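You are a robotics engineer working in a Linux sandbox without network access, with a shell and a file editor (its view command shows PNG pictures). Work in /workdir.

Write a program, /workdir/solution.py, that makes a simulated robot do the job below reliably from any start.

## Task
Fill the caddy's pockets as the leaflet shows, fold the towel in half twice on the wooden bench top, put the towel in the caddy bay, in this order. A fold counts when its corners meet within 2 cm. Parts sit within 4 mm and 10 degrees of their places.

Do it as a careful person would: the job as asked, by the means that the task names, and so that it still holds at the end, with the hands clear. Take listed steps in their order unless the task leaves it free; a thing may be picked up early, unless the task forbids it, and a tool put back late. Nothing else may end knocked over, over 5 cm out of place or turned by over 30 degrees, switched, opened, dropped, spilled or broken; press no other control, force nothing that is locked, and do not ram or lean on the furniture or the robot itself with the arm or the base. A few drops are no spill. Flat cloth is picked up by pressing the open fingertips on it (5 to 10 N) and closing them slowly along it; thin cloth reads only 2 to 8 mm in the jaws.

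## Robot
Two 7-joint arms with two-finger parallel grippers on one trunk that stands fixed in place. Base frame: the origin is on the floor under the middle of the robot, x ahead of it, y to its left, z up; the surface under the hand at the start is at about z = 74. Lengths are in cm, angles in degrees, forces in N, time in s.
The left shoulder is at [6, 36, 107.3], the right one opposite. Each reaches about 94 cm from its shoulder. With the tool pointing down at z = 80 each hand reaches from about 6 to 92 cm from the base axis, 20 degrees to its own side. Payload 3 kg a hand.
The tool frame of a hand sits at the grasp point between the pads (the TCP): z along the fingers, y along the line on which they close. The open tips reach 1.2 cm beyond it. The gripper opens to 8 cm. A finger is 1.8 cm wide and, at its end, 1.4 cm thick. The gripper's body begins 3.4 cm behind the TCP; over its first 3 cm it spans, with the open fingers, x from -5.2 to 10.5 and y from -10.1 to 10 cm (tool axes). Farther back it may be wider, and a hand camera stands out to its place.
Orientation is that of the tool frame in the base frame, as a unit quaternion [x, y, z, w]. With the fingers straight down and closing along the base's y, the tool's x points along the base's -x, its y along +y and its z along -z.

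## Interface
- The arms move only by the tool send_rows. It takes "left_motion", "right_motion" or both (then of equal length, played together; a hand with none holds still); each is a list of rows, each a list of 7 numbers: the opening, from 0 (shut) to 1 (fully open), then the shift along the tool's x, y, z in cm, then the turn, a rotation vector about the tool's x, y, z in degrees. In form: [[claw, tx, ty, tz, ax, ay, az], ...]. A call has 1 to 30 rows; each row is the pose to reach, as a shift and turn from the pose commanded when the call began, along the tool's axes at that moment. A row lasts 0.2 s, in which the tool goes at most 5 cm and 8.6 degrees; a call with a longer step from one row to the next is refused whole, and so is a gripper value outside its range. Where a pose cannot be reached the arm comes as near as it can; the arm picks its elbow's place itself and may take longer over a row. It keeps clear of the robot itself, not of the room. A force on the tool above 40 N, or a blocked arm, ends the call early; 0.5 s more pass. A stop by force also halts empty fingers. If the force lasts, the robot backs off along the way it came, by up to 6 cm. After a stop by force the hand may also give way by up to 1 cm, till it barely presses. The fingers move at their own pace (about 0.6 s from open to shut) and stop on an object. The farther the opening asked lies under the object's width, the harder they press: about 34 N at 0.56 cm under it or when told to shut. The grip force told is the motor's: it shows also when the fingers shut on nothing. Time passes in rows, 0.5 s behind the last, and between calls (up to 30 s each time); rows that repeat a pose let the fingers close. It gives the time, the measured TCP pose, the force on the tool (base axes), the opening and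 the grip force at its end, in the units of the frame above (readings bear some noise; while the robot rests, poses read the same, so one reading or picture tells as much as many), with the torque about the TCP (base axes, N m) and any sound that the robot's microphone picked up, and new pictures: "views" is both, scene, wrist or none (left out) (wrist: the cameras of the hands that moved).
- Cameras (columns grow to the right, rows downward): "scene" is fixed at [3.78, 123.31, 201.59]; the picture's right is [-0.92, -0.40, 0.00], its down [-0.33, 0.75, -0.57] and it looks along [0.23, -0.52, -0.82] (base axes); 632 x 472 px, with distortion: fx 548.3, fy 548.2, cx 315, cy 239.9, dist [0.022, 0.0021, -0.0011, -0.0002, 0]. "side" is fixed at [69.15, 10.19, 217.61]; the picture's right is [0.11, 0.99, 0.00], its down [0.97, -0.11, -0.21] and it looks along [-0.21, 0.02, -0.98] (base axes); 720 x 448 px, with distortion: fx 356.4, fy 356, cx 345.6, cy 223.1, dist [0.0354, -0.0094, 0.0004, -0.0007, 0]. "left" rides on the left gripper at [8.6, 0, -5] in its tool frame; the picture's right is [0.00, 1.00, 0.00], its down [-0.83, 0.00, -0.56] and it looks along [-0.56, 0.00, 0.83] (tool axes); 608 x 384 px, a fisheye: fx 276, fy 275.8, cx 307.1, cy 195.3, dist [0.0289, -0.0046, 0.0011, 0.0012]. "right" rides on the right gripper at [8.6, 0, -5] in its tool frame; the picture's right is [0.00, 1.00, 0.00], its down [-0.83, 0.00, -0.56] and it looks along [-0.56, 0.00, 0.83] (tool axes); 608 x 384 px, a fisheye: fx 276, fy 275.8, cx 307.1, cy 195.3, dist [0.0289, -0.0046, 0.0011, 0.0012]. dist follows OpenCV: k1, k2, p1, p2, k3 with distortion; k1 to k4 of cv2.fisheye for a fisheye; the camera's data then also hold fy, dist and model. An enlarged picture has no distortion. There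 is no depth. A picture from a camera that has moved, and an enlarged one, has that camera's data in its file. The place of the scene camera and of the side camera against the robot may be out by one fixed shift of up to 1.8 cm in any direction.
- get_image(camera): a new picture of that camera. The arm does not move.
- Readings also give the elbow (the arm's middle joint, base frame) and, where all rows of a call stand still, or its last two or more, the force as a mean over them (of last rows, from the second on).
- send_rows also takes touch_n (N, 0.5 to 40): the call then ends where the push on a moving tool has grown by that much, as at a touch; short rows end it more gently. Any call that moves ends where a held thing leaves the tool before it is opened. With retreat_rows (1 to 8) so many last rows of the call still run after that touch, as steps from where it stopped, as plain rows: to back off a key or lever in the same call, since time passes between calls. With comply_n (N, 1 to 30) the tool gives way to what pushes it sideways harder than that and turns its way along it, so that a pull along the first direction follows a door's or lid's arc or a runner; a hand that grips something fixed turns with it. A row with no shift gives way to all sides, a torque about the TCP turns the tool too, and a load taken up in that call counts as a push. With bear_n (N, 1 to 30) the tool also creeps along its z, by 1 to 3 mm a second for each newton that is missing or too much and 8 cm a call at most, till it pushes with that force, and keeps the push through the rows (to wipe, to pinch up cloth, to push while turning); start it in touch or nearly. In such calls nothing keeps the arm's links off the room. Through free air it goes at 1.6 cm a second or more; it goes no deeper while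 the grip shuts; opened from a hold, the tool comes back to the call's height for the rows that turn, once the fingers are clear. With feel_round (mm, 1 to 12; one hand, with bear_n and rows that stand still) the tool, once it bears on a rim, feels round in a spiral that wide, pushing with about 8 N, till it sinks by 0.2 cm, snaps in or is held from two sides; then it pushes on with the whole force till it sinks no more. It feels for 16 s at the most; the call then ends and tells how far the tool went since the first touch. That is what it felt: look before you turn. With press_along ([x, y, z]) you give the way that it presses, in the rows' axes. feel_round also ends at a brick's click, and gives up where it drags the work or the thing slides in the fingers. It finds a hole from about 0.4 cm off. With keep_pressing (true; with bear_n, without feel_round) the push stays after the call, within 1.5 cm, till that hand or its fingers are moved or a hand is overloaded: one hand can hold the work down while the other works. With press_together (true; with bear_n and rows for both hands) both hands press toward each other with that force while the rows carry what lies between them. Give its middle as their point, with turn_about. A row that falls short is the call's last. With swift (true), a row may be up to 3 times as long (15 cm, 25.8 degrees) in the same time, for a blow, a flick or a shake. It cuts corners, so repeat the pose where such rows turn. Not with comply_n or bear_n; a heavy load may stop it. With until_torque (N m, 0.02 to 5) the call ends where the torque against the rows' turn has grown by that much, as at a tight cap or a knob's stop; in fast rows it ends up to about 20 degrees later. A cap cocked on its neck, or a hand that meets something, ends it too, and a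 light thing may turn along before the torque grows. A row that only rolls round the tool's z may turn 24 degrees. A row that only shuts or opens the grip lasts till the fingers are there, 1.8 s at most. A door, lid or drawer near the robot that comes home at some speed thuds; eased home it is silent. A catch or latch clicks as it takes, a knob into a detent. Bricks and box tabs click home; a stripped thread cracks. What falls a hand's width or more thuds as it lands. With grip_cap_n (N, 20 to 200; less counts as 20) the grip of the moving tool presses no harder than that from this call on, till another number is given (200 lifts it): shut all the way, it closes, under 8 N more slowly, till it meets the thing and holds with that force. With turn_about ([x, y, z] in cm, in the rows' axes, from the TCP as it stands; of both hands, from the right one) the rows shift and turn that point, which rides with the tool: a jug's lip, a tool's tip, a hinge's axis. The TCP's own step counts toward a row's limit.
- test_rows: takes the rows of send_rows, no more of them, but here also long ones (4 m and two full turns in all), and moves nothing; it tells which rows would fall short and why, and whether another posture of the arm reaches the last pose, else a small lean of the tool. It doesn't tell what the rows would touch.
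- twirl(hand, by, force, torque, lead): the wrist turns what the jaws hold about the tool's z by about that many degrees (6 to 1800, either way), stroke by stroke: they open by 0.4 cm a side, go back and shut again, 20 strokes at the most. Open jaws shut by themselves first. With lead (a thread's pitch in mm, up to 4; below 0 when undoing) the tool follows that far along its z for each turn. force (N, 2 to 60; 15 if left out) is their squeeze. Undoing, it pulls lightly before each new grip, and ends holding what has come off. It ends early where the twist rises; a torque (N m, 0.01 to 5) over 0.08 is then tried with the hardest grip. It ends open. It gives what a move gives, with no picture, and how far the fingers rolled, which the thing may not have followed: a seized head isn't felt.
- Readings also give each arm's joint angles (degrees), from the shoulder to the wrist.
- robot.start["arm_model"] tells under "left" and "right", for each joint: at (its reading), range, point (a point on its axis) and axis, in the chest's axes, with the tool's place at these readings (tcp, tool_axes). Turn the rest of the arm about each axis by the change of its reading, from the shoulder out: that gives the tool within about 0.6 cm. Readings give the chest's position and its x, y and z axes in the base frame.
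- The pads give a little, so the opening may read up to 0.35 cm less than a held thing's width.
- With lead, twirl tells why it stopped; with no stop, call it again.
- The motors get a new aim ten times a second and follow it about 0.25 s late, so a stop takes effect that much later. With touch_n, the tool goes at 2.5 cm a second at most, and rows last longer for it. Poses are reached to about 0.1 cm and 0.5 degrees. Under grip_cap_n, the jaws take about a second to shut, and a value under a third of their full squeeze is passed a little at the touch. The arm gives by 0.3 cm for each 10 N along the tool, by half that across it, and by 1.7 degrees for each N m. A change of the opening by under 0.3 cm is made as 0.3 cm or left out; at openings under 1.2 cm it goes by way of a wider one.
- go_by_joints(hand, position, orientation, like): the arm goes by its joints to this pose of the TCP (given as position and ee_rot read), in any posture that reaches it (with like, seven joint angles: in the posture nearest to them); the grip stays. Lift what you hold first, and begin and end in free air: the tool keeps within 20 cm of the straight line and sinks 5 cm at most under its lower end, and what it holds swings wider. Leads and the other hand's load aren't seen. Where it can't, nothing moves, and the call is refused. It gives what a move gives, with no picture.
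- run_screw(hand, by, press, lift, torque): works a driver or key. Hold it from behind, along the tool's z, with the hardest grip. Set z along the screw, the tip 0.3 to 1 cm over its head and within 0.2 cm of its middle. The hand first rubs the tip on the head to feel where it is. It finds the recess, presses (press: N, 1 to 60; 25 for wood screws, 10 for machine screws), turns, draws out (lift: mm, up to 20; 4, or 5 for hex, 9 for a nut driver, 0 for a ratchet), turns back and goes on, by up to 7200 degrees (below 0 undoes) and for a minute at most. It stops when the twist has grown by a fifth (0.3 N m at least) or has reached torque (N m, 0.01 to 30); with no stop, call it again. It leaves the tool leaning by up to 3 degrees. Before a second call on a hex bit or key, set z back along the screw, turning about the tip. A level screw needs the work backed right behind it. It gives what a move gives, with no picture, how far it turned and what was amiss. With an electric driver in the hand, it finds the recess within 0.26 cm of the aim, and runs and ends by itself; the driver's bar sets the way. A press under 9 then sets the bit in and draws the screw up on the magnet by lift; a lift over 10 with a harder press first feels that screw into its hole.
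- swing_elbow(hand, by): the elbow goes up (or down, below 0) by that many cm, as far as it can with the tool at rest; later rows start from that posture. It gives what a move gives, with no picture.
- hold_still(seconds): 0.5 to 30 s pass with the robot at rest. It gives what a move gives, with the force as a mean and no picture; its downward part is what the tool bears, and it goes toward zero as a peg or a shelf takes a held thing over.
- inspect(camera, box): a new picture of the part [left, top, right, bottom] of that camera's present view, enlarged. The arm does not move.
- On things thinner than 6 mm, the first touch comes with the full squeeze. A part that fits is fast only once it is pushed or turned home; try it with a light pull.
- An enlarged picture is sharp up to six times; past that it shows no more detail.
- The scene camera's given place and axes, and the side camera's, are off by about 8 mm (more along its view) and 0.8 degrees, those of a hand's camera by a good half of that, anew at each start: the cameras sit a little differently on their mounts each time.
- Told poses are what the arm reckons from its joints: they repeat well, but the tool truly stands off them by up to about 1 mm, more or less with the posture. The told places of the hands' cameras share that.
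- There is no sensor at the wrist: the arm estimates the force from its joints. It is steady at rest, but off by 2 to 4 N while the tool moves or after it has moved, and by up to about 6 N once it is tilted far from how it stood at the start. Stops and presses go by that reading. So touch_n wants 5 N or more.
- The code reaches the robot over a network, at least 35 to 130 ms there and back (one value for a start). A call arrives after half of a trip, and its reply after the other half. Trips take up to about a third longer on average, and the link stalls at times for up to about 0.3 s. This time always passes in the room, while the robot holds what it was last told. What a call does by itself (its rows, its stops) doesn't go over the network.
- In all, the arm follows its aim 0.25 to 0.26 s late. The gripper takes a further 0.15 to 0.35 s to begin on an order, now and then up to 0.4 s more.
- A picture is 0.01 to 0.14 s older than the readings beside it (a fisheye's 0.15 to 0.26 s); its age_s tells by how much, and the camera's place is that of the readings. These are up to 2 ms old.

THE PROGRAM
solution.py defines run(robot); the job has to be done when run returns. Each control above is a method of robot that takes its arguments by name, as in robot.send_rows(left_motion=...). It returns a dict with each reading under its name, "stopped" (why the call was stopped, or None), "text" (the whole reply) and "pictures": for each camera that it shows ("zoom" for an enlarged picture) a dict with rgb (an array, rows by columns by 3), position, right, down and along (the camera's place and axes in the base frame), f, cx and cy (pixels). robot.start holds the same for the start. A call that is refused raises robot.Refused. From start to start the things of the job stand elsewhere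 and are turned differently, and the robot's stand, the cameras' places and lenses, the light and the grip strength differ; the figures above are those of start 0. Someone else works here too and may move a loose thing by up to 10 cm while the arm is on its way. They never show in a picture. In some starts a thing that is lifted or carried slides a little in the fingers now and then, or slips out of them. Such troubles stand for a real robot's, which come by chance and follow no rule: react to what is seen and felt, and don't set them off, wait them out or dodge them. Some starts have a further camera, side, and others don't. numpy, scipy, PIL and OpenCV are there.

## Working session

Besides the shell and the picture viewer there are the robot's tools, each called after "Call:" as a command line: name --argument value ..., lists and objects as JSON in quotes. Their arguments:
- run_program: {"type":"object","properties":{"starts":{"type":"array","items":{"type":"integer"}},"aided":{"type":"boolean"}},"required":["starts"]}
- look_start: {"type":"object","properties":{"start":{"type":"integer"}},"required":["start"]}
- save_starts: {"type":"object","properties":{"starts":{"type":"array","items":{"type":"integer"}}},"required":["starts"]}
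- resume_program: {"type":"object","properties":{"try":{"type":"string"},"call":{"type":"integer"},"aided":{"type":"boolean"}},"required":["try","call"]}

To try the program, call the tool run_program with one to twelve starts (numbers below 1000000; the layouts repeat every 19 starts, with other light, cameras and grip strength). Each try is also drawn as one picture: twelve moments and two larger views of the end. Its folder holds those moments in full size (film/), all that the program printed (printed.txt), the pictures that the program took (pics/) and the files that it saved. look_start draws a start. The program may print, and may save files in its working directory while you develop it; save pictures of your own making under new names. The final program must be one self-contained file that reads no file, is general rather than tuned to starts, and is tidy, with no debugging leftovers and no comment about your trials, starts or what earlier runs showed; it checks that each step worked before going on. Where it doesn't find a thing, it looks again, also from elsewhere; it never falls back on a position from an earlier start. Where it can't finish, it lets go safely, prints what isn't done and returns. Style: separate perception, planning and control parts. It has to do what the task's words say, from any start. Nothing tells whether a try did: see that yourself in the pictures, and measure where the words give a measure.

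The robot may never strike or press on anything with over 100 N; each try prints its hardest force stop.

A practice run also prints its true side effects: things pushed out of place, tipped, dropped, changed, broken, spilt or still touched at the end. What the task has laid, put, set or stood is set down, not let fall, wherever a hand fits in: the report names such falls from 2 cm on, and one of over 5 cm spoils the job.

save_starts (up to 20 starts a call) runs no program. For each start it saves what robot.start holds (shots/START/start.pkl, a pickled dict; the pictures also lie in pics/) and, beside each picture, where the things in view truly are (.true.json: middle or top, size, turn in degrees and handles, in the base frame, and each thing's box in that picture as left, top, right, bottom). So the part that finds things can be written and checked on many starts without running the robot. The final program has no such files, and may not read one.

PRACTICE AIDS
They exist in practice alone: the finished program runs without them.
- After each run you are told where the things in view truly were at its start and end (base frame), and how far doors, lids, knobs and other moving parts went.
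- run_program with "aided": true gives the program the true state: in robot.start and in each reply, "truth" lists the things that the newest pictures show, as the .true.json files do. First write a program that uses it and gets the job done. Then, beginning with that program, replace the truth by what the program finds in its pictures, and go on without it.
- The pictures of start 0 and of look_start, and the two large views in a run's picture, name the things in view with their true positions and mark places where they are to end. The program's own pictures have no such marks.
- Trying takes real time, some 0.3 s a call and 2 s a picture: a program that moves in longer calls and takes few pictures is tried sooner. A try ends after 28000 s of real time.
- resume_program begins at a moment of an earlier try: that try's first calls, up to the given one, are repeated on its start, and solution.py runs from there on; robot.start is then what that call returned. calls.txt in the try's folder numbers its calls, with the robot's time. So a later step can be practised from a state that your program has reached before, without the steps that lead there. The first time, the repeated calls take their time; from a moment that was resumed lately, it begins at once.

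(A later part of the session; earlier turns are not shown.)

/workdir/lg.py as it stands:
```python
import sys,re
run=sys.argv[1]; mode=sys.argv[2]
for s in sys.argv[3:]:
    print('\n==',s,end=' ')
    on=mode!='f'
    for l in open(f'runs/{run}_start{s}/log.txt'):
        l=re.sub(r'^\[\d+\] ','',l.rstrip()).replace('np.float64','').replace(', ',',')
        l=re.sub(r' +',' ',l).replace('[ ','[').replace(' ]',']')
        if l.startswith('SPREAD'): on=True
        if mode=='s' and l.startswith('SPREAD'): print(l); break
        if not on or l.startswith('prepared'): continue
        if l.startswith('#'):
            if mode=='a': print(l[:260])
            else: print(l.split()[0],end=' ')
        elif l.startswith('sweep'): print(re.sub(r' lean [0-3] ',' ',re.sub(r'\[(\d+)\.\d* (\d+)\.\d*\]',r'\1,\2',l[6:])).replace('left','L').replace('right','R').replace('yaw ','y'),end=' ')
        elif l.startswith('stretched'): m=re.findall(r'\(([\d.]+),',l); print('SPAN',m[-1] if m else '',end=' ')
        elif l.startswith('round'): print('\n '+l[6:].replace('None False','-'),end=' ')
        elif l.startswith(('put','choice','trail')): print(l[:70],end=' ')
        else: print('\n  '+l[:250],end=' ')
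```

```bash
cd /workdir; python - <<'E'
s=open('lg.py').read()
s=s.replace("        elif l.startswith('round')","        elif l.startswith('tips'): print('T'+str(re.findall(r'\\(([\\d.]+),array',l)).replace(\"'\",'').replace(' ',''),end=' ')\n        elif l.startswith('took'): print(l[5].upper()+'air',*l.split()[2:],end=' ')\n        elif l.startswith('round')")
s=s.replace("print(l.split()[0],end=' ')","(print(l.split()[0],end=' ') if 'area' in l else 0)").replace("l[:250]","l[:170]")
open('lg.py','w').write(s)
E
python lg.py 096 s 57 58 59 60 61 62 65 66 67 68 72 74 | sed 's/length //g'
```

```text
== 57 #0 
 47.9 None 0 #1 
   55.4 stopped in row 7 (left hand): the force on the tool passed its limit at 40 N (the readings are from after the l [42.03 31.7 75.35] F[-0.4 0.1 3.3] w3.05 [[2.45,0.06 L 40,30 y-59 w0.24 T[0.52] Rair 0.19 41.3 [1.4,0.1,-1.2] 
   SHORT [[14.24,13.49],[3.96,29.44]] [<[38.96 62.59 108.] yaw 90.0 z [-0. -0. -1.]>,<[38.96 23.27 108.] yaw -90.0 z [0. 0. -1.]>] ut of reach,approached as far as the arm  
   SHORT [[9.47,28.39]] [<[38.34 20.03 115.77] yaw -84.1 z [-0. 0. -1.]>] ,-91.9,108.7,-53.6,50.3,-9.3] | right_elbow: [33.81,-35.51,124.4] | right hand out of reach,approa put down left #7 
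 108.7 None 0 #8 L 54,38 y-67 w0.22 T[2.26,0.16] Rair 0.24 42.8 [2.3,0.2,0.5] 
   SHORT [[24.23,22.85],[4.73,49.63]] [<[38.96 64.07 108.] yaw 90.0 z [-0. -0. -1.]>,<[38.96 23.27 108.] yaw -90.0 z [0. 0. -1.]>] t of reach,approached as far as the arm c 
   SHORT [[9.45,48.32]] [<[40.17 22.6 114.76] yaw -80.6 z [-0. 0. -1.]>] -91.4,108.8,-66.1,36.3,-13.4] | right_elbow: [37.62,-36.71,115.28] | right hand out of reach,approa put down left #14 
 165.0 None 0 #15 L 45,31 y-16 w0.78 T[0.91] T[0.28,1.67] Rair 0.19 36.5 [2.3,0.7,3.3] T[0.34] Lair 0.19 38.1 [2.1,0.1,-0.7] T[0.89] T[1.32] T[0.3] Rair 0.19 38.2 [2.8,-0.6,-1.9] SPAN 45.7 
  STUCK time cap 
== 58 #0 
 47.8 None 0 #1 L 41,39 y-65 w0.23 T[0.32] Rair 0.2 40.7 [1.9,-0.0,1.7] 
   SHORT [[16.68,16.43],[3.0,37.92]] [<[38.89 61.99 108.] yaw 90.0 z [0. -0. -1.]>,<[38.89 23.24 108.] yaw -90.0 z [-0. 0. -1.]>] ht_elbow: [35.68,-36.09,120.9] | right han 
   SHORT [[9.47,36.83]] [<[38.23 21.59 115.56] yaw -82.6 z [-0. 0. -1.]>] .2 | right_joint angles: [163.8,-65.2,-90.6,109.6,-61.8,44.8,-8.3] | right_elbow: [35.9,-36.1,120. put down left #7 
 105.9 None 0 #8 L 51,63 y-29 w0.59 T[1.87] T[0.22] 
   SHORT [[4.25,0.24]] [<[49.4 23.8 104.13] yaw 110.0 z [-0.34 0.93 0.17]>] 63.6,-98.7,-93.2,102.0,16.8,26.4,-113.9] | right_elbow: [38.19,-36.91,102.09] | right hand out o Rair 8.0 38.8 [1.5,-0.2,-0.7] 
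   SHORT [[10.83,0.24]] [<[53.2 13.35 98.11] yaw 110.0 z [-0.34 0.93 0.17]>] ght_joint angles: [163.6,-98.7,-93.1,102.1,16.9,26.3,-113.9] | right_elbow: [38.19,-36.91,102.0 T[1.83] T[0.26] 
   SHORT [[4.08,0.82]] [<[49.03 23.32 104.35] yaw 110.0 z [-0.34 0.93 0.17]>] int angles: [163.8,-98.3,-93.1,102.6,15.6,26.1,-112.8] | right_elbow: [38.3,-36.79,102.29] | r Rair 8.0 38.7 [1.7,-0.4,-0.1] 
   SHORT [[11.63,0.19]] [<[52.83 12.87 98.33] yaw 110.0 z [-0.34 0.93 0.17]>] ight_joint angles: [163.7,-99.0,-92.7,103.0,15.9,25.1,-113.4] | right_elbow: [38.21,-36.8,102. T[2.63,2.4] T[0.09] Rair 0.2 38.9 [1.8,-0.1,0.6] 
   SHORT [[23.56,27.46],[5.36,48.69]] [<[38.86 60.14 108.] yaw 90.0 z [-0. -0. -1.]>,<[38.86 23.24 108.] yaw -90.0 z [0. 0. -1.]>] ght_elbow: [37.6,-36.69,115.6] | right ha 
   SHORT [[9.45,47.18]] [<[40.94 22.46 115.19] yaw -80.6 z [-0. 0. -1.]>] | right_joint angles: [163.7,-74.1,-91.1,107.8,-64.3,37.8,-14.6] | right_elbow: [37.51,-36.59,115. put down left #36 
 225.2 None 0 #37 L 45,28 y-21 w0.31 T[0.99] T[1.0] T[0.81] T[0.94] T[1.03] T[0.94] put down left 
  STUCK time cap 
== 59 #0 
 46.9 None 0 #1 L 61,41 y-115 w0.73 T[0.07] Rair 0.25 34.1 [2.0,0.1,1.4] T[0.24] Lair 0.28 38.7 [2.0,0.1,-0.0] T[1.9,1.01] T[1.24,0.18] Rair 0.2 38.8 [1.8,0.1,-0.5] T[0.08] Lair 0.2 40.3 [2.3,0.0,0.6] SPAN 45.5 #26 choice [] #27 
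 208.4 None 0 #28 L 41,47 y-102 w0.25 T[0.57] Rair 0.2 39.7 [2.5,-0.3,-1.1] 
   SHORT [[17.33,17.41],[3.18,40.39]] [<[38.86 60.97 108.] yaw 90.0 z [-0. -0. -1.]>,<[38.86 23.23 108.] yaw -90.0 z [0. 0. -1.]>] : [35.9,-36.19,120.41] | right hand out o 
   SHORT [[9.5,39.07]] [<[38.53 21.81 115.52] yaw -82.0 z [-0. 0. -1.]>] 1 | right_joint angles: [163.8,-64.7,-91.9,109.8,-60.0,41.3,-10.4] | right_elbow: [35.9,-36.09,120. put down left #34 
 264.8 None 0 #35 L 42,61 y-135 w0.76 T[0.27,0.39] Rair 0.2 37.5 [1.4,0.0,-1.2] T[2.13] T[0.29] Lair 0.2 41.8 [1.2,-0.0,-2.9] SPAN 45.8 
  STUCK time cap 
== 60 #0 
 47.7 None 0 #1 
   55.5 stopped in row 7 (left hand): the force on the tool passed its limit at 40 N (the readings are from after the l [44.71 28.33 75.34] F[-0.8 -0.2 2.1] w3.38 [[2.25,0. L 42,27 y-64 w0.25 T[0.11] Rair 0.15 43.2 [1.0,-0.0,-1.3] 
   SHORT [[14.87,14.13],[4.27,28.16]] [<[39.05 64.46 108.] yaw 90.0 z [0. -0. -1.]>,<[39.05 23.2 108.] yaw -90.0 z [-0. 0. -1.]>]] | right hand out of reach,approached as f 
   SHORT [[9.53,27.19]] [<[38.69 19.78 115.83] yaw -84.8 z [-0. 0. -1.]>] 108.0,-55.6,52.8,-8.2] | right_elbow: [34.1,-35.59,123.9] | right hand out of reach,approached as  put down left #7 
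 110.5 None 0 #8 L 52,27 y-161 w0.19 T[0.16] Rair 0.19 41.4 [1.8,0.1,-0.5] 
   SHORT [[16.97,15.94],[3.12,34.53]] [<[38.96 62.64 108.] yaw 90.0 z [-0. -0. -1.]>,<[38.96 23.2 108.] yaw -90.0 z [-0. 0. -1.]>] t hand out of reach,approached as far as  
   SHORT [[9.52,33.33]] [<[38.19 21.07 115.68] yaw -83.0 z [-0. 0. -1.]>] 92.0,109.6,-56.8,45.5,-9.7] | right_elbow: [34.68,-35.81,122.9] | right hand out of reach,approach put down left #14 
 170.3 None 0 #15 L 53,62 y-30 w0.78 T[0.27] Rair 0.19 31.7 [1.4,0.1,-0.5] T[0.28] Lair 0.0 40.5 [0.6,-0.6,-2.6] T[0.28] Lair 0.0 40.4 [0.7,-0.6,-2.0] T[0.17] Lair 0.19 40.8 [0.6,-1.1,-2.2] SPAN 45.9 
  STUCK time cap 
== 61 #0 
 48.3 None 0 #1 L 56,46 y-18 w0.58 T[2.04] T[0.1] Rair 0.19 41.8 [0.9,0.0,-0.6] 
   SHORT [[13.49,14.93],[4.64,29.51]] [<[38.88 63.17 108.] yaw 90.0 z [0. -0. -1.]>,<[38.88 23.24 108.] yaw -90.0 z [0. 0. -1.]>] ight_elbow: [34.4,-35.81,123.4] | right ha 
   SHORT [[9.48,28.79]] [<[39.14 19.87 115.72] yaw -83.8 z [-0. 0. -1.]>] .1 | right_joint angles: [163.6,-58.9,-91.2,108.0,-55.7,51.4,-9.6] | right_elbow: [34.4,-35.79,123 put down left #11 
 122.9 ((51.6,61.4 a90 s8/4),(36.4,32.7 a120 s16/5)) 1 
   SHORT [[22.51,6.46]] [<[38.25 33.25 89.45] yaw -73.9 z [-0. 0. -1.]>] 1 | right_joint angles: [163.6,-66.1,-92.1,114.7,-68.6,78.3,-4.1] | right_elbow: [36.21,-36.29,119. #12 
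 136.0 ((51.5,61.2 a95 s5/4),(36.5,32.4 a119 s17/5)) 1 #13 R 36,32 y106 w0.72 #14 L 52,61 y-32 w0.29 SPAN 35.0 #15 
 193.4 ((59.6,69.1 a70 s5/8),(35.5,37.6 a92 s35/27)) 1 #16 R 35,37 y88 lean 9 w0.26 #17 L 60,67 y-68 w0.18 SPAN 36.1 #18 SPREAD 244.6

== 62 #0 
 45.6 None 0 #1 L 40,29 y-31 w0.2 T[0.2] Rair 0.16 42.3 [1.3,-0.0,0.8] 
   SHORT [[10.9,10.31],[3.67,26.98]] [<[39.1 63.7 108.] yaw 90.0 z [0. -0. -1.]>,<[39.1 23.3 108.] yaw -90.0 z [0. 0. -1.]>] 22,-35.5,125.41] | right hand out of reach,appr 
   SHORT [[9.51,26.42]] [<[37.19 19.7 115.88] yaw -84.8 z [-0. 0. -1.]>] 0 | right_joint angles: [163.5,-54.7,-91.4,110.0,-53.5,51.2,-7.3] | right_elbow: [33.22,-35.5,125.4 put down left #7 
 108.3 None 0 #8 L 57,33 y-112 w0.4 T[0.46,5.45,1.53,4.79,4.91,5.55,2.05,0.13] Rair 0.16 37.0 [-1.2,-1.0,-0.5] T[0.24] Lair 0.16 42.2 [0.9,0.1,-1.8] SPAN 46.2 #19 choice [(40.1,46.2 a92 s26/11)] #20 L 40,45 y-104 w0.2 SPAN 37.1 #21 SPREAD 226.9

== 65 #0 
 49.1 None 0 #1 L 60,27 y-109 w0.75 T[0.28] Rair 0.27 29.6 [1.0,0.0,-2.1] T[0.68] T[0.09,1.44] Lair 0.24 39.3 [0.8,0.9,-1.4] SPAN 45.7 #16 choice [(39.2,37.8 a91 s25/11)] #17 
   166.2 stopped in row 8 (left hand): the force on the tool passed its limit at 40 N (the readings are from after the l [42.2 37.14 75.33] F[-0.7 0.2 2.5] w2.79 [[2.1,0.32 L 39,37 y-107 w0.3 SPAN 37.3 #18 SPREAD 196.7

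== 66 #0 
 45.8 None 0 #1 L 54,39 y-126 w0.65 T[1.67,5.35] T[1.37,0.14] Rair 0.19 29.3 [1.5,0.1,-1.5] T[0.25] Lair 0.19 39.4 [2.4,-0.2,-1.7] SPAN 45.9 #16 choice [] #17 
 156.0 None 1 #18 L 39,57 y-107 w0.19 T[0.41] Rair 0.19 43.1 [0.6,-1.3,-1.5] 
   SHORT [[39.17,32.69],[12.96,61.02]] [<[38.92 74.37 108.] yaw 90.0 z [0. -0. -1.]>,<[38.92 33.17 108.] yaw -90.0 z [0.01 0.02 -1.]>] ght_elbow: [37.99,-36.79,113.71] | ri 
   SHORT [[9.42,57.39]] [<[44.07 22.76 114.4] yaw -78.0 z [-0. 0. -1.]>] right_joint angles: [163.7,-80.8,-92.5,105.4,-59.6,30.4,-26.8] | right_elbow: [38.31,-36.91,111.99] put down left #24 
 213.2 None 0 #25 L 50,71 y-41 w0.23 T[0.32,0.78] Rair 0.19 41.8 [1.0,-1.3,-1.5] 
   SHORT [[49.97,42.17],[11.57,83.51]] [<[38.92 73. 108.] yaw 90.0 z [0. -0. -1.]>,<[38.92 33.17 108.] yaw -90.0 z [0.01 0.02 -1.]>] bow: [38.59,-36.9,107.81] | right hand  
   SHORT [[9.54,67.86]] [<[42.75 23.44 113.77] yaw -73.3 z [-0. 0. -1.]>] right_joint angles: [163.7,-90.7,-91.2,107.1,-56.4,26.0,-37.8] | right_elbow: [38.59,-36.89,106.78 put down left #31 
 272.6 None 0 #32 L 37,53 y-82 w1.1 T[0.14] Rair 0.23 31.7 [1.8,0.1,0.9] T[1.27] T[1.56] T[1.98] T[1.72] T[2.15] put down right 
  STUCK time cap 
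== 67 #0 
 49.1 None 0 #1 L 51,52 y0 w0.25 T[0.21] Rair 0.17 43.1 [1.3,0.0,1.5] 
   SHORT [[11.12,10.3],[3.74,26.29]] [<[39.07 64.44 108.] yaw 90.0 z [-0. -0. -1.]>,<[39.07 23.22 108.] yaw -90.0 z [0. 0. -1.]>] ht_elbow: [33.5,-35.51,124.92] | right han 
   SHORT [[9.45,25.1]] [<[37.35 19.58 116.] yaw -84.8 z [-0. 0. -1.]>] .1 | right_joint angles: [163.8,-55.5,-90.7,109.0,-54.2,53.9,-7.2] | right_elbow: [33.4,-35.38,125.1] put down left #7 
 112.5 None 0 #8 L 41,33 y-55 w0.25 T[0.58] Rair 0.22 42.6 [0.4,0.0,-0.1] 
   SHORT [[11.0,10.46],[3.76,27.12]] [<[39. 63.83 108.] yaw 90.0 z [0. -0. -1.]>,<[39. 23.22 108.] yaw -90.0 z [0. 0. -1.]>] 29,-35.11,126.7] | right hand out of reach,appr 
   SHORT [[9.43,25.87]] [<[37.57 19.69 115.94] yaw -84.8 z [-0. 0. -1.]>] 1 | right_joint angles: [163.7,-54.7,-91.5,109.2,-52.8,52.2,-8.1] | right_elbow: [33.2,-35.29,125. put down left #14 
 169.7 None 0 #15 L 50,60 y-1 w0.39 T[0.2] Rair 0.25 35.5 [-0.3,-0.2,-2.5] T[0.62,0.25,2.03,1.53] Lair 0.25 38.6 [0.4,-0.1,-0.9] T[0.26] Rair 0.17 39.6 [0.2,0.0,-0.2] 
   SHORT [[12.7,13.16],[3.88,27.73]] [<[38.98 60.89 108.] yaw 90.0 z [0. -0. -1.]>,<[38.98 23.22 108.] yaw -90.0 z [0. 0. -1.]>] 1.1] | right_elbow: [32.11,-35.0,127.0] | r 
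   SHORT [[9.44,26.62]] [<[37.68 19.8 115.45] yaw -84.3 z [-0. 0. -1.]>] 1 | right_joint angles: [163.6,-57.9,-90.6,109.4,-56.2,52.8,-7.1] | right_elbow: [34.09,-35.7,123.9 put down left #31 
 286.6 None 0 #32 L 43,57 y-150 w0.45 T[0.32,5.73,1.88,4.69,5.4,6.67,1.74,0.45] Rair 0.2 35.8 [1.5,0.1,0.0] T[0.84] T[0.55,1.43] Lair 0.2 40.8 [1.7,0.0,0.6] SPAN 45.9 
  STUCK time cap 
== 68 #0 
 45.4 None 0 #1 L 42,28 y-41 w0.36 T[0.49] Rair 0.17 39.1 [1.0,0.1,-1.8] 
   SHORT [[15.86,16.01],[4.42,32.26]] [<[39.16 60.42 108.] yaw 90.0 z [-0. -0. -1.]>,<[39.16 23.24 108.] yaw -90.0 z [0. 0. -1.]>] 9.1] | right_elbow: [35.29,-36.1,121.71]  
   SHORT [[9.53,31.16]] [<[39.5 20.36 115.6] yaw -83.7 z [-0. 0. -1.]>] .1 | right_joint angles: [163.6,-62.3,-90.5,107.7,-58.9,50.5,-8.7] | right_elbow: [35.19,-36.01,121. put down left #7 
 106.1 None 0 #8 L 38,42 y-99 w0.53 T[0.65] T[0.24] Rair 0.19 33.4 [1.6,-1.4,-1.6] T[1.85] T[3.73,4.27] T[0.83] T[3.81,4.37] put down right #34 
 222.9 None 0 #35 L 41,38 y-5 w0.65 T[0.34] Rair 0.2 32.9 [1.8,-0.1,1.7] T[0.56] Lair 0.17 39.7 [0.8,-0.9,-2.1] SPAN 46.1 
  STUCK time cap 
== 72 #0 
 47.4 None 0 #1 
   54.9 stopped in row 7 (left hand): the force on the tool passed its limit at 40 N (the readings are from after the l [45.34 36.29 75.38] F[-0.3 0.2 4.2] w3.34 [[2.25,0.3 L 43,34 y-52 w0.27 T[0.28] Rair 0.19 43.1 [0.4,0.1,-1.8] 
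   SHORT [[11.15,10.47],[3.88,27.15]] [<[39.29 64.34 108.] yaw 90.0 z [-0. -0. -1.]>,<[39.29 23.18 108.] yaw -90.0 z [-0. 0. -1.]>] t hand out of reach,approached as far as 
   SHORT [[9.51,26.2]] [<[38.12 19.64 115.9] yaw -84.6 z [-0. 0. -1.]>] ,-92.5,108.9,-51.2,51.0,-9.9] | right_elbow: [32.9,-35.3,125.79] | right hand out of reach,approache put down left #7 
 108.5 None 0 #8 L 55,31 y-115 w0.23 T[0.34,4.35,1.15,4.25,3.87,3.02,2.02,0.16] Rair 0.19 38.7 [1.6,0.1,-0.9] T[0.66] T[0.7] T[0.88] T[0.51] Lair 0.19 40.5 [2.3,-0.1,0.2] 
   SHORT [[21.93,59.83],[21.98,33.03]] [<[39.29 61.71 108.] yaw 90.0 z [-0. -0. -1.]>,<[39.29 23.18 108.] yaw -90.0 z [-0. 0. -1.]>] d out of reach,approached as far as the 
   SHORT [[9.46,20.11]] [<[39.58 20.68 138.59] yaw -89.0 z [0.15 0.25 -0.96]>] -89.7,87.7,-21.5,60.9,-19.4] | right_elbow: [24.31,-32.68,134.19] | right hand out of reach,a put down left #31 
 219.1 None 0 #32 L 59,48 y-47 w0.65 T[1.36] T[0.77] T[1.35] T[0.68] T[0.78] T[0.63] put down left 
  STUCK time cap 
== 74 #0 
 46.5 None 0 #1 L 38,29 y-22 w0.32 T[1.01] T[0.16] Rair 0.19 41.2 [1.8,0.0,-0.2] 
   SHORT [[20.12,22.04],[5.36,42.59]] [<[38.95 62.3 108.] yaw 90.0 z [-0. -0. -1.]>,<[38.95 23.23 108.] yaw -90.0 z [0. 0. -1.]>] ght_elbow: [36.62,-36.4,118.8] | right han 
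   SHORT [[9.49,41.38]] [<[41. 21.75 115.42] yaw -81.5 z [-0. 0. -1.]>] .0 | right_joint angles: [163.6,-67.5,-92.2,107.6,-60.0,40.7,-13.4] | right_elbow: [36.49,-36.4,119. put down left #11 
 118.1 None 0 #12 L 54,28 y-139 w0.8 T[0.34,2.01,0.87,2.8,2.68,1.56,1.12,0.35] Rair 0.29 36.6 [0.6,-0.9,-2.1] T[0.29,3.05,1.17,3.65,3.43,2.7,1.78,0.4] Lair 0.19 34.9 [0.9,0.0,-2.1] T[0.27] Rair 0.19 41.3 [1.1,0.1,0.1] SPAN 45.3 #28 choice [(39.4,47.7 a91 s26/15)] #29 L 39,47 y-101 w0.22 SPAN 36.6 #30 SPREAD 265.0
```

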